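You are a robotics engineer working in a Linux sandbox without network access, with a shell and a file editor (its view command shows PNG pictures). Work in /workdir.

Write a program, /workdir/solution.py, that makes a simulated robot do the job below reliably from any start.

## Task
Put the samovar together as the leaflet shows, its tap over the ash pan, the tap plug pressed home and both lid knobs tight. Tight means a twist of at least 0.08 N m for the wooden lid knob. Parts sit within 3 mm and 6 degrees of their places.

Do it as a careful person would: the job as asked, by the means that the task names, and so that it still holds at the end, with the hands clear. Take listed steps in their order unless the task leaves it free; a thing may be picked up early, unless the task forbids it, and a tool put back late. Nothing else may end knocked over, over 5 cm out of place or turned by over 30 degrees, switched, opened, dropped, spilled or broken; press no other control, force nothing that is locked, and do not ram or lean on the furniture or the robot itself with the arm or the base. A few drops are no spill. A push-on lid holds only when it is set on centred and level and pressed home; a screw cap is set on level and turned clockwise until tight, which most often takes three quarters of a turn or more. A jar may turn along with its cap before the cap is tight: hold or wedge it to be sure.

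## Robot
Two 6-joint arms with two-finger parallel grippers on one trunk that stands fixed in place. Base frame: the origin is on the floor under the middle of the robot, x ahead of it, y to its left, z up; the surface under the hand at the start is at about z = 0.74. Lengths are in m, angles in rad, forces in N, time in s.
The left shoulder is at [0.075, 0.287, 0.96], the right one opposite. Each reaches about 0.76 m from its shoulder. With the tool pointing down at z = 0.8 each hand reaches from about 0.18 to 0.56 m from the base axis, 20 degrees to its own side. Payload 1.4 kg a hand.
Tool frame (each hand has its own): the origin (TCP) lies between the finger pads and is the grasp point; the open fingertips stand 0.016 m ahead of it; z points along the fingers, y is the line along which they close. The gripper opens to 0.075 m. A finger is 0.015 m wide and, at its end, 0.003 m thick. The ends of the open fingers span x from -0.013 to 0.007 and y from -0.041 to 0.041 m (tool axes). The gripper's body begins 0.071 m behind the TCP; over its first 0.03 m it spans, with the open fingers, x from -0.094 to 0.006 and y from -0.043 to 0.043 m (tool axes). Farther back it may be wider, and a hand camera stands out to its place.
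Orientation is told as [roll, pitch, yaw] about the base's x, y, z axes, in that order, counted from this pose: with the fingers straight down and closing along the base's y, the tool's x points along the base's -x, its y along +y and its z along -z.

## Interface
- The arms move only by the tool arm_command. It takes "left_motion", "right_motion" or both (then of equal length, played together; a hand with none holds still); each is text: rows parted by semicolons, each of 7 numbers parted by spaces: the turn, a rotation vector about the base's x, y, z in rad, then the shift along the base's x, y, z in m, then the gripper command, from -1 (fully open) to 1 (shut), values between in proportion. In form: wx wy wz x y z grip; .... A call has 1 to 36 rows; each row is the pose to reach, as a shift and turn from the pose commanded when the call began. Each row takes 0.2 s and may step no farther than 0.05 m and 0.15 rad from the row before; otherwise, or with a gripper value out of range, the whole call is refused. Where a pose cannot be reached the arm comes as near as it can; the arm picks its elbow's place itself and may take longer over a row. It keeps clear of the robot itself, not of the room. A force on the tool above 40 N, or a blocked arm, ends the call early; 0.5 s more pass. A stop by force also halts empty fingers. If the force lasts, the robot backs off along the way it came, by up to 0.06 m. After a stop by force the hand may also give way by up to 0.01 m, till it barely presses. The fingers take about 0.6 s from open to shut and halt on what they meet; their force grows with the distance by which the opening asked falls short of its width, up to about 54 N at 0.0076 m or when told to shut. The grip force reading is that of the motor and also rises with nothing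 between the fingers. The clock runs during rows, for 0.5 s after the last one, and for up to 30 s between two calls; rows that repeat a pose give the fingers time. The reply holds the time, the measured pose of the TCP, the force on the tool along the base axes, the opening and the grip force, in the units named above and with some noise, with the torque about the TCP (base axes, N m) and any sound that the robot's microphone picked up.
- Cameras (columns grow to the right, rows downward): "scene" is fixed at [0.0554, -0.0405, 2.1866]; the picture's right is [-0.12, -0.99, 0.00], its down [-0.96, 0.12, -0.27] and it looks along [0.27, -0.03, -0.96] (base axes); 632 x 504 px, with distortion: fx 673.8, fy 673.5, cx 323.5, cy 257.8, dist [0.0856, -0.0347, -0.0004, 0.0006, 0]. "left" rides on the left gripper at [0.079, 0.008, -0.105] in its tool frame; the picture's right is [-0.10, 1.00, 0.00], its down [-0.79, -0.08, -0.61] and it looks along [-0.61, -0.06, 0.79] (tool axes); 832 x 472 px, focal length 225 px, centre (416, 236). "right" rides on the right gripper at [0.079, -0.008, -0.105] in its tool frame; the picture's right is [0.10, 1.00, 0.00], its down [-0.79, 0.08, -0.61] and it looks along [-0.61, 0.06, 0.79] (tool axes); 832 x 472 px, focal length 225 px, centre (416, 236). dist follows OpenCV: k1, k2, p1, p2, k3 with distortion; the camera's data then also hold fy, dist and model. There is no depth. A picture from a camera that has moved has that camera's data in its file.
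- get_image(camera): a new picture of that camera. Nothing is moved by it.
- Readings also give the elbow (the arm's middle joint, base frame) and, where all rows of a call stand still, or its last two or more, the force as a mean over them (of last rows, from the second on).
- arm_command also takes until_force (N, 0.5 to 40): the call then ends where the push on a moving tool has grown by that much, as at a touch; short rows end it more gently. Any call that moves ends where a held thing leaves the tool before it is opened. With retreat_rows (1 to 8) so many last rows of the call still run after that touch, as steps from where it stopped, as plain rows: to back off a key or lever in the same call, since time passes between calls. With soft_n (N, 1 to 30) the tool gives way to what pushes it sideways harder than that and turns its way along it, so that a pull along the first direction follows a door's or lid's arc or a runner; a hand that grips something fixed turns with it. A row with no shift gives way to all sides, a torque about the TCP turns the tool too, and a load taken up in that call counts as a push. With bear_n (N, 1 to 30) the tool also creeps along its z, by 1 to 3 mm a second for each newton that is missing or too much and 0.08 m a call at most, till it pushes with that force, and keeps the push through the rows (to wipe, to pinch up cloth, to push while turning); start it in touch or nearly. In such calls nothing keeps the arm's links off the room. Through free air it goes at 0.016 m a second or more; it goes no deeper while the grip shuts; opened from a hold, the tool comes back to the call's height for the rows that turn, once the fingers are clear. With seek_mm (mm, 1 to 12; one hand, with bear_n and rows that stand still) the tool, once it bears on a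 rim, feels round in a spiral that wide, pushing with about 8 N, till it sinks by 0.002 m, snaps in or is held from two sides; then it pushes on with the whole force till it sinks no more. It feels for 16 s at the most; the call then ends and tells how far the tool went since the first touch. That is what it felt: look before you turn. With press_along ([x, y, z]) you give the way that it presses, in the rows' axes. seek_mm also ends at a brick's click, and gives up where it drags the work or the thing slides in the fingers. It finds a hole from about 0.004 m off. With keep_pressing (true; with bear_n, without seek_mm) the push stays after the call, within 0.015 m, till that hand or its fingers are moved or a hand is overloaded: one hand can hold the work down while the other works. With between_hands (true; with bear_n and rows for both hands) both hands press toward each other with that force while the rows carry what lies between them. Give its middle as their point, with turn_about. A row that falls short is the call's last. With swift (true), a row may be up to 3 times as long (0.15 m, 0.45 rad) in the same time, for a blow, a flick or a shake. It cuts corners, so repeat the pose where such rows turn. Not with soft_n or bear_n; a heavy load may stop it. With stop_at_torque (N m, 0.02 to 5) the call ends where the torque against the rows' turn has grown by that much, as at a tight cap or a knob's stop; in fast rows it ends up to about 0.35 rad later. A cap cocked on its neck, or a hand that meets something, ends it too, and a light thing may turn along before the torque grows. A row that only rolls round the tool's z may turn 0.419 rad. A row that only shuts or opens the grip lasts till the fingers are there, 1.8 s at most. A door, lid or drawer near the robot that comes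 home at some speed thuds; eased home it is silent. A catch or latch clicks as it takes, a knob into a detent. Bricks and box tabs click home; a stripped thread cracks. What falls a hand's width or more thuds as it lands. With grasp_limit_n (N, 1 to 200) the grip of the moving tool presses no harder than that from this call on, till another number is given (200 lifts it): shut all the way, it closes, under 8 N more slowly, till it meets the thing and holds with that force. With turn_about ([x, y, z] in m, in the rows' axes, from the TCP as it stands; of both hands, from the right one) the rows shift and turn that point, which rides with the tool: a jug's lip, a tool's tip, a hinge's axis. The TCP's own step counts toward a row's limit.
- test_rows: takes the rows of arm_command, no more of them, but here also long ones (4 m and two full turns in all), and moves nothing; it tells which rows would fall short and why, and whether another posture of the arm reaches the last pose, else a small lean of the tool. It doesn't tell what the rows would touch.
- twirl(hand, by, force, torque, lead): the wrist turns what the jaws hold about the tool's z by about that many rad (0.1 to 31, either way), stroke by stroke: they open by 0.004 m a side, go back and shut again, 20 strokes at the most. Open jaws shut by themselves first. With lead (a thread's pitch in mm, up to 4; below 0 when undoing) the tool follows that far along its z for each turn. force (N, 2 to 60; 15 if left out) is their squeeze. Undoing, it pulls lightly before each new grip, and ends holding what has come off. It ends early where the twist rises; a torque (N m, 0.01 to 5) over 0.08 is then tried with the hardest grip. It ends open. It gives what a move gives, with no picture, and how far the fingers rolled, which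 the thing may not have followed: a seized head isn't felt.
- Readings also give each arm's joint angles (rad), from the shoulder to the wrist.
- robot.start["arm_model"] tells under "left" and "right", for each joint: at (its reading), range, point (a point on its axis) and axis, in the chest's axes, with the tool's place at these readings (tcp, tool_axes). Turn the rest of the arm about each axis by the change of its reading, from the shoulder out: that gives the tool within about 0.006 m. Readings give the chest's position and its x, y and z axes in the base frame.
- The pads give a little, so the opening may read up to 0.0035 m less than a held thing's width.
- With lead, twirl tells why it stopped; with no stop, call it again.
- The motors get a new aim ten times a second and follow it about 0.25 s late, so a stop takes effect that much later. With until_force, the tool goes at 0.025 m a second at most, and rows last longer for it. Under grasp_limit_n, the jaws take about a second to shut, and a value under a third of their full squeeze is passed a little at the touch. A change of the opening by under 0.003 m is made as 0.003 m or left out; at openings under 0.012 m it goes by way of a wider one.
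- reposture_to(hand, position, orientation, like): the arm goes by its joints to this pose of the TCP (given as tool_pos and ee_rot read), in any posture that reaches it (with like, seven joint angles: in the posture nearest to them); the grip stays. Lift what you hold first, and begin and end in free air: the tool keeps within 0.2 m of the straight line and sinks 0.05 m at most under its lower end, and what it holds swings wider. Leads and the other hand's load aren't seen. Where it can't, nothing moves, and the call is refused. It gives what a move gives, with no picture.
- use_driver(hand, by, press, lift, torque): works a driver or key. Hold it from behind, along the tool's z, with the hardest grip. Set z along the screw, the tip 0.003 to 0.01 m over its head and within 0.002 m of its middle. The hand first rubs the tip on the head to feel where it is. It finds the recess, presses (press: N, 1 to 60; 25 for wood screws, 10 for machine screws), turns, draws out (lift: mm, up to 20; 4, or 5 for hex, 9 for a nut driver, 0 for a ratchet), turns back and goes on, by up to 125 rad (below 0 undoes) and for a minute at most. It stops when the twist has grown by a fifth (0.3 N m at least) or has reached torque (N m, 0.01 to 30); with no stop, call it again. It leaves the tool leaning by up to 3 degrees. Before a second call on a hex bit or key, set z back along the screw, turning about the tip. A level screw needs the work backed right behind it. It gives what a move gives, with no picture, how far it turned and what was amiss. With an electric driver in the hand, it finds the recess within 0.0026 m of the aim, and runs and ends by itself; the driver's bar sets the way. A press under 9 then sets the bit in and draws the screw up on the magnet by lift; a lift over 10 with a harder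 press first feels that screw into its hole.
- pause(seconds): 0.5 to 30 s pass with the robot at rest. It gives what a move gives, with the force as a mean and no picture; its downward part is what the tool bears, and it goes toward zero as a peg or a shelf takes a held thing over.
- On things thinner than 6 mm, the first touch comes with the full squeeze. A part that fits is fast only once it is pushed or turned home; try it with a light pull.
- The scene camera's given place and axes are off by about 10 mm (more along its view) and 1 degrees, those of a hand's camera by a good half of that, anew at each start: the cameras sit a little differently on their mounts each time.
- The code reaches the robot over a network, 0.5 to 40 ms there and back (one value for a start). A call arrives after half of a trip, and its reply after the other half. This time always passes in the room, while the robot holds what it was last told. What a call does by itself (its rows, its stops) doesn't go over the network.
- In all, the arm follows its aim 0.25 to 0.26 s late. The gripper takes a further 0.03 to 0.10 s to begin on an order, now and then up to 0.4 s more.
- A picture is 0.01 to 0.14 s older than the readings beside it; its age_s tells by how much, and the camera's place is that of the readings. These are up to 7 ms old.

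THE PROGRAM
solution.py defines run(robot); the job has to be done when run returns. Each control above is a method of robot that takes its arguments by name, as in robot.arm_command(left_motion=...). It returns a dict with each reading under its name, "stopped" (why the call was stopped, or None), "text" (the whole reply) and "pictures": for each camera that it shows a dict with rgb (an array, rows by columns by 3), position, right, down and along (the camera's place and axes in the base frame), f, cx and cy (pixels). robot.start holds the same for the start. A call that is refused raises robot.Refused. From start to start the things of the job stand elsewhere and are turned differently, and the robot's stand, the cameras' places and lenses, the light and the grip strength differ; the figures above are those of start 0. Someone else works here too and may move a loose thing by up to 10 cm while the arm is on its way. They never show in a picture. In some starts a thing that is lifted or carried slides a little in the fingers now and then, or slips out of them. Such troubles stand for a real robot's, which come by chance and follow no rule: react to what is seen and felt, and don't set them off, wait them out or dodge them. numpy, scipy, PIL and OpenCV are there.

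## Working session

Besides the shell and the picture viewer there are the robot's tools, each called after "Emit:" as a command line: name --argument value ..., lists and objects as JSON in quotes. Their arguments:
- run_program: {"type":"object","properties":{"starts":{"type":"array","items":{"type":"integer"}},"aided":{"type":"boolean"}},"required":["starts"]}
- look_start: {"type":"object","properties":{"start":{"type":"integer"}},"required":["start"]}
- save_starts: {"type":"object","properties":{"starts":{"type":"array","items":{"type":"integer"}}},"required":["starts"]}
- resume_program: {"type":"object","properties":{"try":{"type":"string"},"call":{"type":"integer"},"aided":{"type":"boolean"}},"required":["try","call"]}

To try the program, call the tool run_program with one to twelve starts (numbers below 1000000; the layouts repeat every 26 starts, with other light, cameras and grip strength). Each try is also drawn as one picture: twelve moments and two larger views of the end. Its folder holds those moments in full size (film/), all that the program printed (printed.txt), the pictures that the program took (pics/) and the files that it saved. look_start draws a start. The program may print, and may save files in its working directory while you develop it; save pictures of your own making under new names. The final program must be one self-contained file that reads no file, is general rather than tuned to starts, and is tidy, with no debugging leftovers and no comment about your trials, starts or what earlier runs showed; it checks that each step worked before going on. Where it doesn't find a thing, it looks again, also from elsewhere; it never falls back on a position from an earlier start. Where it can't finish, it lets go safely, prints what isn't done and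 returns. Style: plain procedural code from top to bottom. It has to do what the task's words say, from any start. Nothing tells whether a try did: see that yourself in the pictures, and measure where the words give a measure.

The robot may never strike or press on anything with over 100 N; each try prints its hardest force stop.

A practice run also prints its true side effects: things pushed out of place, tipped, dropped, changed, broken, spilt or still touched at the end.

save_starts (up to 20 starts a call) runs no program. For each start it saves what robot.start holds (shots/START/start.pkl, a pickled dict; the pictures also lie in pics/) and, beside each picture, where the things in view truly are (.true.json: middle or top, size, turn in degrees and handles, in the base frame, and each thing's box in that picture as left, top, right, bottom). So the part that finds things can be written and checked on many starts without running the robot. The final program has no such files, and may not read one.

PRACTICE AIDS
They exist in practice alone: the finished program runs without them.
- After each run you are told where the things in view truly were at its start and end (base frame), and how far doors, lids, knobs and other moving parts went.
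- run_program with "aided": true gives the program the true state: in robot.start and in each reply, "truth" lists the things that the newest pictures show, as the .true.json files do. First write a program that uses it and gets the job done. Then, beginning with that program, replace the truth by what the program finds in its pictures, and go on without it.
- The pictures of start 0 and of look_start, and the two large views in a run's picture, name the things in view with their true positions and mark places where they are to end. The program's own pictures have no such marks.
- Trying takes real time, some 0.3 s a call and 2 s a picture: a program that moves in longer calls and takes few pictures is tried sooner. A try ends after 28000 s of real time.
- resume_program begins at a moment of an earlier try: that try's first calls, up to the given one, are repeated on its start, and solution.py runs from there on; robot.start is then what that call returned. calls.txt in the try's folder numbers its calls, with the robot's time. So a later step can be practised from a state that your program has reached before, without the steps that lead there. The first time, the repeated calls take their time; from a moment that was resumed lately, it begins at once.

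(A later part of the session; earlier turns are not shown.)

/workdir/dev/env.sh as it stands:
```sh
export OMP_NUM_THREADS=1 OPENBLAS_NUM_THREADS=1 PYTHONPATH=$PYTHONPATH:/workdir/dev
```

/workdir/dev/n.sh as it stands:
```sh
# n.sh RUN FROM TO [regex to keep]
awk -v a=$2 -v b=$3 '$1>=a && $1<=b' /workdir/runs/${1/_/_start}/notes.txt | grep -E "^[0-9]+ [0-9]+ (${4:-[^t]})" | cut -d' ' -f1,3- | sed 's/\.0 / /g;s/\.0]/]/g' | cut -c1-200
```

Emit:
run_program --starts '[41,44,46,49,50,52,53,54,55,56,57,58]' --aided true

```text
start 41: the program ran to its end; ended at 1411 s after 767 calls; force stops 0; side effects: none; picture: runs/036_start41/film.png
truly, at the start (base frame, m): samovar firebox middle [0.523, -0.041, 0.768], turned -18.0 degrees; ash pan middle [0.341, 0.156, 0.752], turned 2.0 degrees; fire grate middle [0.623, 0.404, 0.75], turned 52.0 degrees; brass boiler middle [0.557, 0.192, 0.826], turned -83.0 degrees; boiler lid middle [0.565, -0.225, 0.751], turned -83.0 degrees; teapot crown middle [0.344, -0.147, 0.759], turned -65.0 degrees; enamel teapot middle [0.539, -0.419, 0.778], turned -10.0 degrees; tea strainer middle [0.392, 0.016, 0.756], turned -29.0 degrees; enamel teapot lid middle [0.406, -0.26, 0.754], turned -109.0 degrees; tap plug middle [0.521, 0.347, 0.769], turned -57.0 degrees; wooden lid knob middle [0.334, 0.275, 0.751], turned -142.0 degrees; wooden lid knob middle [0.457, 0.417, 0.751], turned 149.0 degrees; key block middle [0.521, 0.347, 0.748], turned -57.0 degrees
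truly, at the end (base frame, m): samovar firebox middle [0.317, 0.142, 0.768], turned -179.0 degrees; ash pan middle [0.318, 0.166, 0.766], turned -179.0 degrees; brass boiler middle [0.316, 0.166, 0.87], turned -179.0 degrees; boiler lid middle [0.315, 0.139, 0.924], turned 2.0 degrees; teapot crown middle [0.316, 0.14, 0.954], turned -34.0 degrees; enamel teapot middle [0.317, 0.14, 1.001], turned -178.0 degrees; tea strainer middle [0.316, 0.141, 1.026], turned -13.0 degrees; enamel teapot lid middle [0.316, 0.142, 1.05], turned -47.0 degrees; tap plug middle [0.314, 0.234, 0.857], turned -1.0 degrees; wooden lid knob middle [0.259, 0.137, 0.934], turned -156.0 degrees; wooden lid knob middle [0.371, 0.141, 0.934], turned 29.0 degrees; key block middle [0.524, 0.347, 0.748], turned -57.0 degrees
gauge [-10.7 3.2 -9.9] median 1.5 teapot(6mm -0deg) missing []
done 12 off:
calls 767 time 1411.0 cpu 158

start 44: the program ran to its end; ended at 1612 s after 907 calls; force stops 0; side effects: none; picture: runs/036_start44/film.png
truly, at the start (base frame, m): samovar firebox middle [0.542, 0.024, 0.768], turned -60.0 degrees; ash pan middle [0.366, 0.068, 0.752], turned -139.0 degrees; fire grate middle [0.571, 0.437, 0.75], turned 97.0 degrees; brass boiler middle [0.573, 0.265, 0.826], turned -100.0 degrees; boiler lid middle [0.557, -0.166, 0.751], turned 161.0 degrees; teapot crown middle [0.39, -0.135, 0.759], turned 25.0 degrees; enamel teapot middle [0.533, -0.379, 0.778], turned -143.0 degrees; tea strainer middle [0.328, -0.382, 0.756], turned -22.0 degrees; enamel teapot lid middle [0.366, -0.253, 0.754], turned -123.0 degrees; tap plug middle [0.326, 0.312, 0.769], turned -94.0 degrees; wooden lid knob middle [0.307, 0.233, 0.751], turned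 161.0 degrees; wooden lid knob middle [0.505, 0.532, 0.751], turned -39.0 degrees; key block middle [0.326, 0.312, 0.748], turned -94.0 degrees
truly, at the end (base frame, m): samovar firebox middle [0.336, 0.041, 0.768], turned 165.0 degrees; brass boiler middle [0.34, 0.068, 0.87], turned 166.0 degrees; boiler lid middle [0.335, 0.043, 0.924], turned 167.0 degrees; teapot crown middle [0.335, 0.043, 0.954], turned 36.0 degrees; enamel teapot middle [0.336, 0.043, 1.001], turned 166.0 degrees; tea strainer middle [0.336, 0.043, 1.026], turned 89.0 degrees; enamel teapot lid middle [0.337, 0.044, 1.05], turned -107.0 degrees; tap plug middle [0.357, 0.134, 0.857], turned 165.0 degrees; wooden lid knob middle [0.389, 0.03, 0.934], turned -152.0 degrees; wooden lid knob middle [0.28, 0.056, 0.934], turned 38.0 degrees; key block middle [0.329, 0.313, 0.748], turned -93.0 degrees
gauge [-13.7 2.4 -3.5] median 2.0 strainer(5mm 0deg) missing []
done 12 off: boiler [2.7 -1.1 0.0] 1deg tilt0
calls 907 time 1612.5 cpu 164

start 46: the program ran to its end; ended at 1353 s after 734 calls; force stops 0; side effects: none; picture: runs/036_start46/film.png
truly, at the start (base frame, m): samovar firebox middle [0.542, -0.007, 0.768], turned -83.0 degrees; ash pan middle [0.318, 0.208, 0.752], turned -52.0 degrees; fire grate middle [0.567, 0.397, 0.75], turned -168.0 degrees; brass boiler middle [0.59, 0.201, 0.826], turned 92.0 degrees; boiler lid middle [0.543, -0.179, 0.751], turned 7.0 degrees; teapot crown middle [0.408, -0.115, 0.759], turned 168.0 degrees; enamel teapot middle [0.538, -0.411, 0.778], turned 51.0 degrees; tea strainer middle [0.344, -0.302, 0.756], turned -81.0 degrees; enamel teapot lid middle [0.259, 0.045, 0.754], turned 41.0 degrees; tap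 plug middle [0.44, 0.34, 0.769], turned -104.0 degrees; wooden lid knob middle [0.382, 0.026, 0.751], turned -91.0 degrees; wooden lid knob middle [0.453, 0.189, 0.751], turned -77.0 degrees; key block middle [0.44, 0.34, 0.748], turned -104.0 degrees
truly, at the end (base frame, m): samovar firebox middle [0.319, 0.136, 0.768], turned 180.0 degrees; ash pan middle [0.317, 0.159, 0.766], turned 180.0 degrees; brass boiler middle [0.319, 0.16, 0.87], turned 178.0 degrees; boiler lid middle [0.318, 0.134, 0.924], turned -2.0 degrees; teapot crown middle [0.318, 0.136, 0.954], turned -179.0 degrees; enamel teapot middle [0.319, 0.136, 1.001], turned 177.0 degrees; tea strainer middle [0.319, 0.136, 1.026], turned 20.0 degrees; enamel teapot lid middle [0.319, 0.135, 1.05], turned 83.0 degrees; tap plug middle [0.321, 0.228, 0.857], turned 177.0 degrees; wooden lid knob middle [0.374, 0.132, 0.934], turned -33.0 degrees; wooden lid knob middle [0.262, 0.136, 0.934], turned 173.0 degrees; key block middle [0.441, 0.34, 0.748], turned -104.0 degrees
gauge [-11.9 2.8 2.2] median 1.5  missing []
Trying again, since the boiler is not where it was.
done 12 off:
calls 734 time 1352.7 cpu 162

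start 49: the program ran to its end; ended at 1359 s after 752 calls; force stops 0; side effects: none; picture: runs/036_start49/film.png
truly, at the start (base frame, m): samovar firebox middle [0.506, 0.117, 0.768], turned -51.0 degrees; ash pan middle [0.273, 0.495, 0.752], turned 161.0 degrees; fire grate middle [0.522, 0.565, 0.75], turned 151.0 degrees; brass boiler middle [0.616, 0.362, 0.826], turned -171.0 degrees; boiler lid middle [0.57, -0.076, 0.751], turned 90.0 degrees; teapot crown middle [0.408, -0.072, 0.759], turned -131.0 degrees; enamel teapot middle [0.519, -0.27, 0.778], turned -119.0 degrees; tea strainer middle [0.33, 0.068, 0.756], turned -172.0 degrees; enamel teapot lid middle [0.282, -0.02, 0.754], turned -103.0 degrees; tap plug middle [0.288, 0.372, 0.769], turned -55.0 degrees; wooden lid knob middle [0.465, 0.292, 0.751], turned 42.0 degrees; wooden lid knob middle [0.446, 0.241, 0.751], turned 145.0 degrees; key block middle [0.288, 0.372, 0.748], turned -55.0 degrees
truly, at the end (base frame, m): samovar firebox middle [0.357, 0.103, 0.768], turned -179.0 degrees; ash pan middle [0.358, 0.127, 0.766], turned -179.0 degrees; brass boiler middle [0.357, 0.131, 0.87], turned -179.0 degrees; boiler lid middle [0.359, 0.106, 0.924], turned -179.0 degrees; teapot crown middle [0.358, 0.105, 0.954], turned -131.0 degrees; enamel teapot middle [0.359, 0.106, 1.001], turned -179.0 degrees; tea strainer middle [0.36, 0.105, 1.026], turned -158.0 degrees; enamel teapot lid middle [0.36, 0.104, 1.05], turned -72.0 degrees; tap plug middle [0.356, 0.199, 0.857], turned 1.0 degrees; wooden lid knob middle [0.303, 0.104, 0.934], turned 12.0 degrees; wooden lid knob middle [0.415, 0.107, 0.934], turned -124.0 degrees; key block middle [0.291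, 0.372, 0.748], turned -55.0 degrees; cone disc middle [0.405, -0.837, 0.773], turned -90.0 degrees; cone disc middle [0.327, -0.881, 0.773], turned -90.0 degrees
gauge [-6.4 -3.5 -8.3] median 1.0 teapot(4mm -1deg) missing []
done 12 off: cap [-1.7 2.0 0.0] -0deg tilt0
calls 752 time 1359.2 cpu 176

start 50: the program ran to its end; ended at 1450 s after 824 calls; force stops 0; side effects: none; picture: runs/036_start50/film.png
truly, at the start (base frame, m): samovar firebox middle [0.505, 0.079, 0.768], turned 10.0 degrees; ash pan middle [0.323, 0.224, 0.752], turned 98.0 degrees; fire grate middle [0.386, 0.547, 0.75], turned 83.0 degrees; brass boiler middle [0.549, 0.299, 0.826], turned -157.0 degrees; boiler lid middle [0.478, -0.085, 0.751], turned 90.0 degrees; teapot crown middle [0.332, 0.099, 0.759], turned 118.0 degrees; enamel teapot middle [0.498, -0.335, 0.778], turned -91.0 degrees; tea strainer middle [0.295, -0.06, 0.756], turned -86.0 degrees; enamel teapot lid middle [0.239, -0.281, 0.754], turned -111.0 degrees; tap plug middle [0.326, 0.453, 0.769], turned -63.0 degrees; wooden lid knob middle [0.201, 0.215, 0.751], turned -63.0 degrees; wooden lid knob middle [0.233, 0.304, 0.751], turned 106.0 degrees; key block middle [0.326, 0.452, 0.748], turned -63.0 degrees
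truly, at the end (base frame, m): samovar firebox middle [0.297, 0.116, 0.768], turned 180.0 degrees; ash pan middle [0.298, 0.139, 0.766], turned 180.0 degrees; brass boiler middle [0.297, 0.141, 0.87], turned -179.0 degrees; boiler lid middle [0.297, 0.115, 0.924], turned -179.0 degrees; teapot crown middle [0.297, 0.115, 0.954], turned 164.0 degrees; enamel teapot middle [0.297, 0.116, 1.001], turned 180.0 degrees; tea strainer middle [0.297, 0.115, 1.026], turned -101.0 degrees; enamel teapot lid middle [0.298, 0.115, 1.05], turned -50.0 degrees; tap plug middle [0.297, 0.209, 0.857], turned -179.0 degrees; wooden lid knob middle [0.241, 0.114, 0.934], turned 119.0 degrees; wooden lid knob middle [0.353, 0.116, 0.934], turned 123.0 degrees; key block middle [0.328, 0.454, 0.748], turned -62.0 degrees
gauge [-18.0 1.1 8.7] median 1.6 grate(6mm -0deg) block(5mm -0deg) missing []
done 12 off:
calls 824 time 1450.0 cpu 182

start 52: the program ran to its end; ended at 1440 s after 785 calls; force stops 0; side effects: none; picture: runs/036_start52/film.png
truly, at the start (base frame, m): samovar firebox middle [0.51, -0.035, 0.768], turned -98.0 degrees; ash pan middle [0.306, -0.049, 0.752], turned -87.0 degrees; fire grate middle [0.363, 0.367, 0.75], turned -149.0 degrees; brass boiler middle [0.623, 0.202, 0.826], turned -94.0 degrees; boiler lid middle [0.538, -0.219, 0.751], turned 94.0 degrees; teapot crown middle [0.321, -0.151, 0.759], turned -98.0 degrees; enamel teapot middle [0.459, -0.499, 0.778], turned -99.0 degrees; tea strainer middle [0.274, -0.442, 0.756], turned 140.0 degrees; enamel teapot lid middle [0.407, -0.291, 0.754], turned -91.0 degrees; tap plug middle [0.392, 0.201, 0.769], turned -119.0 degrees; wooden lid knob middle [0.29, 0.215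, 0.751], turned 28.0 degrees; wooden lid knob middle [0.307, 0.093, 0.751], turned 18.0 degrees; key block middle [0.392, 0.201, 0.748], turned -119.0 degrees
truly, at the end (base frame, m): samovar firebox middle [0.308, -0.053, 0.768], turned 150.0 degrees; brass boiler middle [0.323, -0.031, 0.87], turned 150.0 degrees; boiler lid middle [0.31, -0.055, 0.924], turned 150.0 degrees; teapot crown middle [0.31, -0.055, 0.954], turned -83.0 degrees; enamel teapot middle [0.31, -0.055, 1.001], turned 150.0 degrees; tea strainer middle [0.31, -0.053, 1.026], turned -69.0 degrees; enamel teapot lid middle [0.309, -0.053, 1.05], turned -49.0 degrees; wooden lid knob middle [0.261, -0.027, 0.934], turned -121.0 degrees; wooden lid knob middle [0.358, -0.083, 0.934], turned -148.0 degrees
gauge [-7.1 4.1 -4.1] median 1.3 teapot(7mm -0deg) missing []
done 12 off:
calls 785 time 1440.4 cpu 172

start 53: the program ran to its end; ended at 1593 s after 889 calls; force stops 0; side effects: none; picture: runs/036_start53/film.png
truly, at the start (base frame, m): samovar firebox middle [0.598, 0.042, 0.768], turned -175.0 degrees; ash pan middle [0.353, 0.145, 0.752], turned -134.0 degrees; fire grate middle [0.526, 0.383, 0.75], turned -101.0 degrees; brass boiler middle [0.7, 0.34, 0.826], turned 98.0 degrees; boiler lid middle [0.547, -0.202, 0.751], turned 87.0 degrees; teapot crown middle [0.396, 0.0, 0.759], turned 160.0 degrees; enamel teapot middle [0.51, -0.436, 0.778], turned 2.0 degrees; tea strainer middle [0.337, -0.113, 0.756], turned 120.0 degrees; enamel teapot lid middle [0.364, -0.377, 0.754], turned 68.0 degrees; tap plug middle [0.54, 0.284, 0.769], turned -67.0 degrees; wooden lid knob middle [0.283, 0.035, 0.751], turned 171.0 degrees; wooden lid knob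 middle [0.304, 0.362, 0.751], turned -118.0 degrees; key block middle [0.54, 0.284, 0.748], turned -67.0 degrees
truly, at the end (base frame, m): samovar firebox middle [0.363, 0.121, 0.768], turned -179.0 degrees; brass boiler middle [0.362, 0.147, 0.87], turned -178.0 degrees; boiler lid middle [0.362, 0.122, 0.924], turned -178.0 degrees; teapot crown middle [0.363, 0.122, 0.954], turned -109.0 degrees; enamel teapot middle [0.364, 0.122, 1.001], turned -179.0 degrees; tea strainer middle [0.365, 0.121, 1.026], turned 151.0 degrees; enamel teapot lid middle [0.364, 0.121, 1.05], turned 129.0 degrees; tap plug middle [0.36, 0.215, 0.857], turned -178.0 degrees; wooden lid knob middle [0.306, 0.12, 0.934], turned -141.0 degrees; wooden lid knob middle [0.418, 0.124, 0.934], turned -55.0 degrees
gauge [-4.6 0.1 -2.9] median 1.3 teapot(6mm -0deg) missing []
done 12 off:
calls 889 time 1593.2 cpu 165

start 54: the program ran to its end; ended at 1804 s after 1071 calls; force stops 0; side effects: none; picture: runs/036_start54/film.png
truly, at the start (base frame, m): samovar firebox middle [0.542, 0.035, 0.768], turned -153.0 degrees; ash pan middle [0.388, 0.063, 0.752], turned -11.0 degrees; fire grate middle [0.397, 0.239, 0.75], turned 41.0 degrees; brass boiler middle [0.683, 0.406, 0.826], turned 68.0 degrees; boiler lid middle [0.522, -0.17, 0.751], turned -171.0 degrees; teapot crown middle [0.286, -0.018, 0.759], turned 18.0 degrees; enamel teapot middle [0.499, -0.379, 0.778], turned 149.0 degrees; tea strainer middle [0.386, -0.199, 0.756], turned 69.0 degrees; enamel teapot lid middle [0.329, -0.364, 0.754], turned -136.0 degrees; tap plug middle [0.296, 0.217, 0.769], turned -59.0 degrees; wooden lid knob middle [0.244, 0.109, 0.751], turned 145.0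 degrees; wooden lid knob middle [0.289, 0.435, 0.751], turned 135.0 degrees; key block middle [0.296, 0.217, 0.748], turned -59.0 degrees
truly, at the end (base frame, m): samovar firebox middle [0.301, -0.007, 0.768], turned 150.0 degrees; ash pan middle [0.314, 0.013, 0.766], turned 150.0 degrees; brass boiler middle [0.314, 0.014, 0.87], turned 148.0 degrees; boiler lid middle [0.299, -0.007, 0.924], turned 149.0 degrees; teapot crown middle [0.3, -0.007, 0.954], turned 47.0 degrees; enamel teapot middle [0.299, -0.008, 1.001], turned 147.0 degrees; tea strainer middle [0.3, -0.007, 1.026], turned 103.0 degrees; enamel teapot lid middle [0.3, -0.006, 1.05], turned -33.0 degrees; tap plug middle [0.349, 0.072, 0.857], turned -32.0 degrees; wooden lid knob middle [0.252, 0.022, 0.934], turned -142.0 degrees; wooden lid knob middle [0.347, -0.036, 0.934], turned 137.0 degrees; key block middle [0.298, 0.216, 0.748], turned -59.0 degrees
gauge [-17.8 1.5 11.8] median 1.4 boiler(4mm 1deg) missing []
done 12 off:
calls 1071 time 1804.0 cpu 192

start 55: the program ran to its end; ended at 1357 s after 761 calls; force stops 0; side effects: none; picture: runs/036_start55/film.png
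truly, at the start (base frame, m): samovar firebox middle [0.518, 0.07, 0.768], turned 13.0 degrees; ash pan middle [0.3, 0.165, 0.752], turned 140.0 degrees; fire grate middle [0.54, 0.557, 0.75], turned 77.0 degrees; brass boiler middle [0.503, 0.281, 0.826], turned -100.0 degrees; boiler lid middle [0.581, -0.163, 0.751], turned 179.0 degrees; teapot crown middle [0.372, -0.01, 0.759], turned 65.0 degrees; enamel teapot middle [0.497, -0.357, 0.778], turned 46.0 degrees; tea strainer middle [0.381, -0.211, 0.756], turned 111.0 degrees; enamel teapot lid middle [0.278, -0.017, 0.754], turned 96.0 degrees; tap plug middle [0.492, 0.433, 0.769], turned -80.0 degrees; wooden lid knob middle [0.398, 0.525, 0.751], turned 59.0 degrees; wooden lid knob middle [0.327, 0.288, 0.751], turned 150.0 degrees; key block middle [0.492, 0.433, 0.748], turned -80.0 degrees
truly, at the end (base frame, m): samovar firebox middle [0.284, 0.121, 0.768], turned -179.0 degrees; brass boiler middle [0.283, 0.145, 0.87], turned -179.0 degrees; boiler lid middle [0.284, 0.119, 0.924], turned -179.0 degrees; enamel teapot middle [0.284, 0.119, 1.001], turned -179.0 degrees; tea strainer middle [0.285, 0.119, 1.026], turned 115.0 degrees; enamel teapot lid middle [0.284, 0.12, 1.05], turned 84.0 degrees; tap plug middle [0.282, 0.213, 0.857], turned -179.0 degrees; wooden lid knob middle [0.228, 0.118, 0.934], turned -31.0 degrees; key block middle [0.493, 0.433, 0.748], turned -80.0 degrees
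gauge [-8.1 4.0 -4.4] median 1.7 teapot(6mm -1deg) missing []
done 12 off:
calls 761 time 1357.4 cpu 170

start 56: the program ran to its end; ended at 1772 s after 1005 calls; force stops 0; side effects: none; picture: runs/036_start56/film.png
truly, at the start (base frame, m): samovar firebox middle [0.523, -0.111, 0.768], turned -103.0 degrees; ash pan middle [0.295, 0.153, 0.752], turned -145.0 degrees; fire grate middle [0.406, 0.384, 0.75], turned 119.0 degrees; brass boiler middle [0.564, 0.145, 0.826], turned -80.0 degrees; boiler lid middle [0.515, -0.306, 0.751], turned -8.0 degrees; teapot crown middle [0.374, 0.009, 0.759], turned -12.0 degrees; enamel teapot middle [0.522, -0.473, 0.778], turned 163.0 degrees; tea strainer middle [0.323, -0.195, 0.756], turned -143.0 degrees; enamel teapot lid middle [0.331, -0.449, 0.754], turned 76.0 degrees; tap plug middle [0.342, 0.277, 0.769], turned -108.0 degrees; wooden lid knob middle [0.261, -0.087, 0.751], turned 115.0 degrees; wooden lid knob middle [0.283, 0.008, 0.751], turned -71.0 degrees; key block middle [0.342, 0.277, 0.748], turned -108.0 degrees
truly, at the end (base frame, m): samovar firebox middle [0.307, 0.03, 0.768], turned 167.0 degrees; ash pan middle [0.314, 0.052, 0.766], turned 167.0 degrees; brass boiler middle [0.313, 0.053, 0.87], turned 166.0 degrees; boiler lid middle [0.306, 0.028, 0.924], turned -14.0 degrees; teapot crown middle [0.306, 0.028, 0.954], turned -13.0 degrees; enamel teapot middle [0.307, 0.029, 1.001], turned 166.0 degrees; tea strainer middle [0.308, 0.03, 1.026], turned -128.0 degrees; enamel teapot lid middle [0.307, 0.03, 1.05], turned -180.0 degrees; tap plug middle [0.33, 0.118, 0.857], turned 165.0 degrees; wooden lid knob middle [0.252, 0.042, 0.934], turned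 160.0 degrees; wooden lid knob middle [0.36, 0.014, 0.934], turned 168.0 degrees; key block middle [0.344, 0.278, 0.748], turned -107.0 degrees
gauge [-10.6 0.8 -22.9] median 2.4 teapot(6mm -1deg) missing []
Trying again, since the pan is not where it was.
done 12 off:
calls 1005 time 1771.6 cpu 167

start 57: the program ran to its end; ended at 1334 s after 708 calls; force stops 0; side effects: none; picture: runs/036_start57/film.png
truly, at the start (base frame, m): samovar firebox middle [0.513, 0.044, 0.768], turned 4.0 degrees; ash pan middle [0.388, 0.243, 0.752], turned 141.0 degrees; fire grate middle [0.579, 0.508, 0.75], turned 32.0 degrees; brass boiler middle [0.626, 0.283, 0.826], turned -20.0 degrees; boiler lid middle [0.487, -0.173, 0.751], turned -27.0 degrees; teapot crown middle [0.318, -0.079, 0.759], turned 167.0 degrees; enamel teapot middle [0.541, -0.392, 0.778], turned 162.0 degrees; tea strainer middle [0.345, -0.286, 0.756], turned 180.0 degrees; enamel teapot lid middle [0.303, -0.204, 0.754], turned 145.0 degrees; tap plug middle [0.408, 0.417, 0.769], turned -101.0 degrees; wooden lid knob middle [0.333, 0.394, 0.751], turned -47.0 degrees; wooden lid knob middle [0.284, 0.317, 0.751], turned -56.0 degrees; key block middle [0.408, 0.417, 0.748], turned -101.0 degrees
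truly, at the end (base frame, m): samovar firebox middle [0.333, 0.077, 0.768], turned 166.0 degrees; ash pan middle [0.339, 0.1, 0.766], turned 166.0 degrees; brass boiler middle [0.339, 0.105, 0.87], turned 166.0 degrees; boiler lid middle [0.332, 0.08, 0.924], turned -14.0 degrees; teapot crown middle [0.332, 0.079, 0.954], turned -177.0 degrees; enamel teapot middle [0.331, 0.08, 1.001], turned 166.0 degrees; tea strainer middle [0.332, 0.08, 1.026], turned -164.0 degrees; enamel teapot lid middle [0.332, 0.079, 1.05], turned 161.0 degrees; tap plug middle [0.355, 0.171, 0.857], turned 166.0 degrees; wooden lid knob middle [0.278, 0.093, 0.934], turned -91.0 degrees; wooden lid knob middle [0.386, 0.066, 0.934], turned -54.0 degrees; key block middle [0.409, 0.417, 0.748], turned -101.0 degrees
gauge [-12.4 -0.9 -4.1] median 1.8  missing []
Trying again, since the pan is not where it was.
done 12 off: boiler [1.0 -2.6 0.0] 0deg tilt0
calls 708 time 1333.5 cpu 156

start 58: the program ran to its end; ended at 1407 s after 792 calls; force stops 0; side effects: none; picture: runs/036_start58/film.png
truly, at the start (base frame, m): samovar firebox middle [0.558, 0.023, 0.768], turned 146.0 degrees; ash pan middle [0.287, 0.085, 0.752], turned 66.0 degrees; fire grate middle [0.614, 0.444, 0.75], turned -129.0 degrees; brass boiler middle [0.579, 0.269, 0.826], turned -78.0 degrees; boiler lid middle [0.54, -0.167, 0.751], turned 179.0 degrees; teapot crown middle [0.36, 0.24, 0.759], turned 175.0 degrees; enamel teapot middle [0.449, -0.414, 0.778], turned 135.0 degrees; tea strainer middle [0.324, -0.245, 0.756], turned 8.0 degrees; enamel teapot lid middle [0.361, -0.135, 0.754], turned 140.0 degrees; tap plug middle [0.328, 0.324, 0.769], turned -63.0 degrees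; wooden lid knob middle [0.424, 0.12, 0.751], turned -65.0 degrees; wooden lid knob middle [0.49, 0.542, 0.751], turned -125.0 degrees; key block middle [0.328, 0.324, 0.748], turned -63.0 degrees
truly, at the end (base frame, m): samovar firebox middle [0.279, 0.057, 0.768], turned -180.0 degrees; brass boiler middle [0.278, 0.081, 0.87], turned 178.0 degrees; boiler lid middle [0.278, 0.056, 0.924], turned 178.0 degrees; teapot crown middle [0.278, 0.054, 0.954], turned 127.0 degrees; enamel teapot middle [0.278, 0.053, 1.001], turned 178.0 degrees; tea strainer middle [0.278, 0.052, 1.026], turned 29.0 degrees; enamel teapot lid middle [0.277, 0.052, 1.05], turned 123.0 degrees; tap plug middle [0.28, 0.149, 0.857], turned -3.0 degrees; wooden lid knob middle [0.222, 0.057, 0.934], turned -97.0 degrees; wooden lid knob middle [0.334, 0.054, 0.934], turned -6.0 degrees; key block middle [0.329, 0.324, 0.748], turned -63.0 degrees
gauge [-2.9 1.0 7.6] median 1.7 teapot(6mm 1deg) missing []
done 12 off: boiler [1.9 2.0 0.0] -2deg tilt0
calls 792 time 1407.1 cpu 173
```

```bash
cd /workdir/dev; . env.sh; cp -r src src_036; cat > ov.sh <<'X'
# ov.sh RUNPREFIX : one line per try
for d in /workdir/runs/$1*; do echo "$(basename $d): $(grep -E '^[0-9]+ [0-9]+ (CHECKPOINT|TROUBLE|entered|askew|down|righting|REPLY.*thud)' $d/notes.txt | awk '$3=="CHECKPOINT"{printf " %s%s@%s",substr($4,1,4),$5,$1} $3=="entered"{printf "e"} $3=="askew"{printf "[%s %d]",substr($4,1,1),$5} $3=="down"{printf "d"} $3=="TROUBLE"{printf "!T"} $3=="REPLY"{printf "(thud)"}')"; done
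X
chmod +x ov.sh; ./ov.sh 036; python ks.py 036 | head -24
```

```text
036_start41:  pan@26d knob2@48d fire@68d pan@98e grat@148e boil@183e plug@225e lid@287e knob1@337e[l -4] knob2@465e[l -11] crow@586e teap@619e stra@670e cap@713e
036_start44:  pan@26d fire@46d pan@71e grat@112e boil@147e plug@190e lid@240e knob1@289e[l -10] knob2@614e[l -7][b -5] crow@753e teap@785e stra@821e cap@868e
036_start46:  pan@26d cap@45d fire@66d pan@92e grat@133e boil@168!Te plug@215e lid@267e knob1@315e[l -10] knob2@441e[l -5] crow@561e teap@600e stra@643e cap@687e
036_start49:  stra@26d fire@45d pan@72de grat@138e boil@176e plug@225e lid@276e knob1@326e[l -11] knob2@456e[l -3][b -6] crow@596e teap@631e stra@680e cap@712e
036_start50:  pan@26d crow@46d knob2@65d fire@86d pan@110e grat@151e boil@187e plug@228e lid@278e knob1@311de[l -7][b -3] knob2@496e[l -5][b -2] crow@636e teap@669de stra@728e cap@774e
036_start52:  pan@26d crow@46d fire@66d pan@95e grat@138e boil@170e plug@214e lid@274e knob1@310e[l -10] knob2@431de[l -8][b -3] crow@596e teap@639de stra@704e cap@740e
036_start53:  pan@26d crow@45d fire@66d pan@95e grat@135e boil@173e plug@212e lid@263e knob1@296e[l -7] knob2@553de[l -8][b -3] crow@716e teap@749e stra@787e cap@831de
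036_start54:  pan@26d crow@46d fire@67d pan@95e grat@138e boil@180de plug@243e lid@304e knob1@341eeee[l -6][b -4] knob2@762de[l -6] crow@913e teap@952e stra@999e cap@1032e
036_start55:  pan@26d knob1@47d fire@69d pan@96de grat@176e boil@215e plug@263e lid@313e knob1@348e[l -4] knob2@466e[l -9] crow@586e teap@631e stra@673e cap@712e
036_start56:  pan@26d knob1@47d crow@68d fire@88d pan@118!Tde grat@193e boil@230e plug@272e lid@325e knob1@364e[l -8] knob2@737e[l -4] crow@855e teap@891e stra@932e cap@968e
036_start57:  pan@26!Td fire@54d pan@79e grat@127e boil@165e plug@204e lid@254e knob1@286e[l -11] knob2@416e[l -3][b -4] crow@552e teap@585e stra@623e cap@667e
036_start58:  pan@26d crow@48d fire@70dd pan@122e grat@170e boil@210e plug@252e lid@318e knob1@349e[l -14][b -2] knob2@494e[l -7] crow@629e teap@666e stra@707e cap@752e
036 41 1455 2/6/14 3/6/14 2/9/15 2/7/16 2/2/17 2/14/16 2/19/21 3/18/25 4/32/40
036 41 1457 0/2/10 1/2/10 0/1/13 1/3/12 1/8/18 2/12/21 2/14/24 2/20/28 5/22/33
036 44 1482 0/15/8 0/15/11 | 0/10/16 0/13/17 2/29/19 3/24/23 | 10/27/37
036 44 1457 0/5/9 0/5/12 1/4/14 1/5/8 2/8/10 2/10/16 3/15/15 3/21/22 8/34/50
036 46 1455 5/3/11 4/-5/9 3/-2/15 | 3/7/14 3/17/15 3/27/20 2/31/25 4/33/34
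036 46 1457 1/-1/11 1/1/19 1/4/11 2/5/12 2/6/10 3/12/20 3/14/20 3/17/21 5/31/44
036 49 1456 6/0/7 | 8/0/7 7/16/8 6/17/6 5/19/14 7/26/21 7/25/20 11/48/40
036 49 1457 1/4/7 2/7/7 2/3/2 2/9/6 2/3/9 3/16/20 3/16/20 3/18/25 4/23/34
036 50 1455 2/10/11 2/9/9 2/8/15 2/6/12 2/10/17 2/13/23 2/16/21 3/22/27 5/43/40
036 50 1466 1/2/12 2/3/11 2/3/13 2/4/15 2/6/18 3/12/23 3/13/24 4/20/32 6/31/50
036 52 1457 2/14/11 2/10/14 2/12/12 2/9/16 2/13/16 2/19/18 4/27/21 3/28/26 7/44/44
036 52 1457 0/3/9 1/3/9 2/2/13 1/3/11 0/6/16 1/13/15 0/7/22 3/13/25 5/27/51
036 53 1464 3/14/12 2/15/9 2/11/10 | 2/5/6 3/15/15 2/18/22 3/26/22 5/43/38
036 53 1457 1/-5/9 2/-6/9 1/0/14 2/-4/7 2/0/11 2/2/12 3/11/18 2/11/25 3/24/38
036 54 1475 0/10/12 0/6/7 | 0/12/13 0/8/23 0/9/22 2/15/20 | 6/16/35
036 54 1457 0/0/5 0/3/4 0/3/9 0/7/7 1/1/6 1/9/14 1/11/22 1/14/24 5/24/35
036 55 1448 3/4/8 2/0/10 2/7/11 2/-1/12 2/3/12 2/0/12 3/3/17 2/2/26 2/20/36
036 55 1457 1/4/13 1/6/10 1/4/11 1/10/13 1/8/9 1/13/14 1/17/22 2/17/23 5/23/40
036 56 1485 0/4/16 0/9/10 0/5/12 0/4/16 | 2/15/19 2/20/23 2/25/32 7/40/42
036 56 1448 1/2/11 0/1/10 1/7/13 1/0/13 2/1/14 2/2/16 2/10/23 2/9/27 3/17/35
036 57 1463 2/5/12 2/8/11 3/7/11 2/9/13 | 5/14/19 4/19/20 4/30/33 4/39/41
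036 57 1457 0/3/12 0/5/10 0/4/9 0/8/10 0/5/13 1/16/17 1/17/23 2/16/25 4/31/42
036 58 1472 1/17/7 2/15/11 1/8/9 1/7/8 1/14/17 2/21/21 4/23/21 6/30/25 11/45/34
036 58 1457 1/5/10 1/1/11 1/6/9 1/7/12 1/8/10 1/10/11 2/14/19 2/20/22 5/34/36
```

View /workdir/runs/036_start54/film.png

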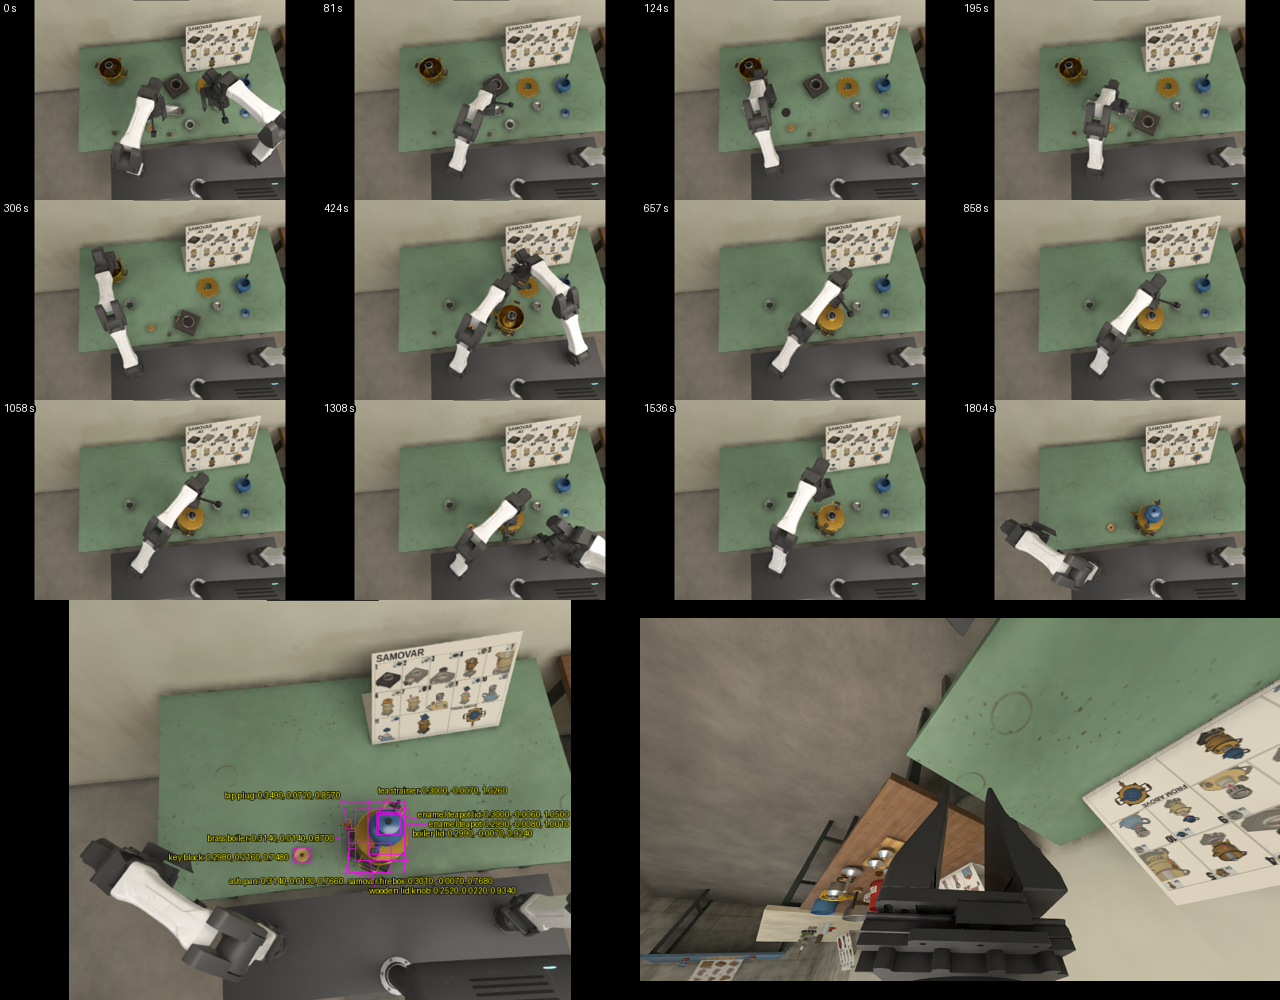

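```bash
cd /workdir/dev; . env.sh; ./n.sh 036_54 341 430 'TROUBLE|REPLY|grip|hold|entered|versus knob|pull|range|vantage|stroke' | cut -c1-150; grep -h " range " ../runs/036*/notes.txt | cut -d' ' -f4- | tr '\n' ' '
```

```text
350 grip knob 1 22.50 23.80 56.60
353 hold knob 1 22.50 [-0.4 -0.8 -0.1] [0.1 -0.1 -0.1] tilt 0.39 z 34.21 mass 0.01
355 hold knob 1 22.50 [-0.4 -0.8 -0.1] [0.1 -0.1 -0.1] tilt 0.41 z 208.12 mass 0.01
355 vantage right 0.25 14.92 2.02
358 hold knob 1 22.50 [-0.4 -0.9 0.3] [0.1 -0.1 -0.1] tilt 0.40 z 208.70 mass 0.01
361 hold knob 1 22.50 [-0.4 -0.8 0.4] [0.1 -0.1 -0.1] tilt 0.21 z 196.37 mass 0.01
364 hold knob 1 22.50 [-0.4 -0.8 0.6] [0.2 -0.1 -0.1] tilt 0.52 z 193.80 mass 0.01
367 hold knob 1 22.50 [-0.4 -0.8 0.7] [0.2 -0.1 -0.1] tilt 0.62 z 195.39 mass 0.01
370 hold knob 1 22.50 [-0.3 -0.7 0.8] [0.2 -0.1 -0.1] tilt 0.66 z 191.60 mass 0.01
373 hold knob 1 22.50 [-0.3 -0.7 0.9] [0.2 -0.2 -0.1] tilt 1.07 z 197.82 mass 0.01
376 hold knob 1 22.50 [-0.3 -0.6 0.8] [0.3 -0.2 -0.1] tilt 0.31 z 193.47 mass 0.01
379 hold knob 1 22.50 [-0.3 -0.6 0.9] [0.3 -0.2 -0.1] tilt 0.83 z 196.18 mass 0.01
379 versus knob 1 true [-57.3 1.2 21] yaw -13 tilt 1 mine [-57.1 0.2 22.5] [-1.1 0.3 -148.5]
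380 entered [1.7 0.3 7.2]
384 versus knob 1 true [-55.9 -0.1 15] yaw -12 tilt 1 mine [-56.3 -0.4 16.8] [-1.2 0.5 -147.9]
386 pull right 1 (np.float64(0.01), np.float64(0.1)) [0.3 -0.1 15.8]
386 pull right -1 (np.float64(0.53), np.float64(0.5)) [0 0 0]
387 pull left 1 (np.float64(0.19), np.float64(1.2)) [0.3 -0.1 15.8]
387 pull left -1 (np.float64(0.52), np.float64(1.1)) [0 0 0]
389 hold knob 1 22.50 [-0.2 -0.5 0.9] [0.4 -0.3 -0.1] tilt 0.24 z 205.33 mass 0.01
392 hold knob 1 22.50 [-0.2 -0.5 0.9] [0.4 -0.3 -0.1] tilt 0.70 z 196.92 mass 0.01
395 hold knob 1 22.50 [-0.1 -0.4 0.8] [0.5 -0.4 -0.1] tilt 0.28 z 192.68 mass 0.01
398 hold knob 1 22.50 [-0.1 -0.4 0.9] [0.5 -0.4 -0.1] tilt 0.91 z 198.13 mass 0.01
401 hold knob 1 22.50 [-0.1 -0.4 0.9] [0.5 -0.4 -0.1] tilt 0.50 z 196.28 mass 0.01
401 versus knob 1 true [-56.4 0.7 21] yaw -12 tilt 1 mine [-56.9 0.3 22.5] [-0.5 0.7 -147.8]
402 entered [0.4 -0.5 6.9]
406 versus knob 1 true [-55.9 -0.1 15] yaw -12 tilt 1 mine [-56.3 -0.4 16.7] [-1.1 0.8 -147.5]
408 pull right 1 (np.float64(0.03), np.float64(0.3)) [1 0.6 15.4]
408 pull right -1 (np.float64(0.53), np.float64(0.4)) [0 0 0]
409 pull left 1 (np.float64(0.19), np.float64(1.2)) [1 0.6 15.4]
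409 pull left -1 (np.float64(0.52), np.float64(0.8)) [0 0 0]
411 hold knob 1 22.50 [-0.1 -0.4 1] [0.6 -0.5 -0.1] tilt 0.46 z 205.38 mass 0.01
414 hold knob 1 22.50 [-0 -0.3 0.9] [0.6 -0.5 -0.1] tilt 0.64 z 191.33 mass 0.01
417 hold knob 1 22.50 [0 -0.2 0.9] [0.7 -0.6 -0.1] tilt 0.70 z 194.74 mass 0.01
420 hold knob 1 22.50 [0.1 -0.2 0.9] [0.8 -0.6 -0.1] tilt 1.06 z 196.27 mass 0.01
420 versus knob 1 true [-55.6 1.2 21] yaw -11 tilt 1 mine [-56.3 -0 22.3] [-1.4 0 -147.3]
421 entered [1.5 -0.1 6.9]
425 versus knob 1 true [-56.4 0.7 16] yaw -11 tilt 1 mine [-56.7 -0.3 17.3] [-1 0.5 -147.2]
427 pull right 1 (np.float64(0.04), np.float64(0.3)) [-0.1 0.3 13.7]
427 pull right -1 (np.float64(0.52), np.float64(0.4)) [0 0 0]
428 pull left 1 (np.float64(0.18), np.float64(1.3)) [-0.1 0.3 13.7]
428 pull left -1 (np.float64(0.53), np.float64(0.7)) [0 0 0]
430 hold knob 1 22.50 [0.1 -0.1 0.9] [0.8 -0.7 -0.1] tilt 0.22 z 204.49 mass 0.01
[-90.1 104.7 116.2] [-82.4 15.0 152.5] [-77.2 -77.2 -37.1] [-68.5 0.2 160.7] [-94.6 -60.2 111.7] [-82.3 15.1 152.6] [-88.1 -76.6 112.4] [-76.6 32.2 158.3] [-85.9 -45.8 114.7] [-77.3 43.0 163.3] [-155.3 -0.6 79.6] [-174.2 -59.6 54.9] [-87.8 -76.3 -30.5] [-81.1 -0.9 153.8] [-69.7 -63.9 -29.6] [-65.0 15.2 169.9] [-86.8 102.3 148.1] [-73.3 58.5 167.4] [35.7 58.6 70.1] [-68.1 0.6 166.8] [-80.0 -62.8 126.3] [-73.4 29.8 161.5] [-75.2 -46.6 159.7] [-61.6 58.7 173.3] 
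```

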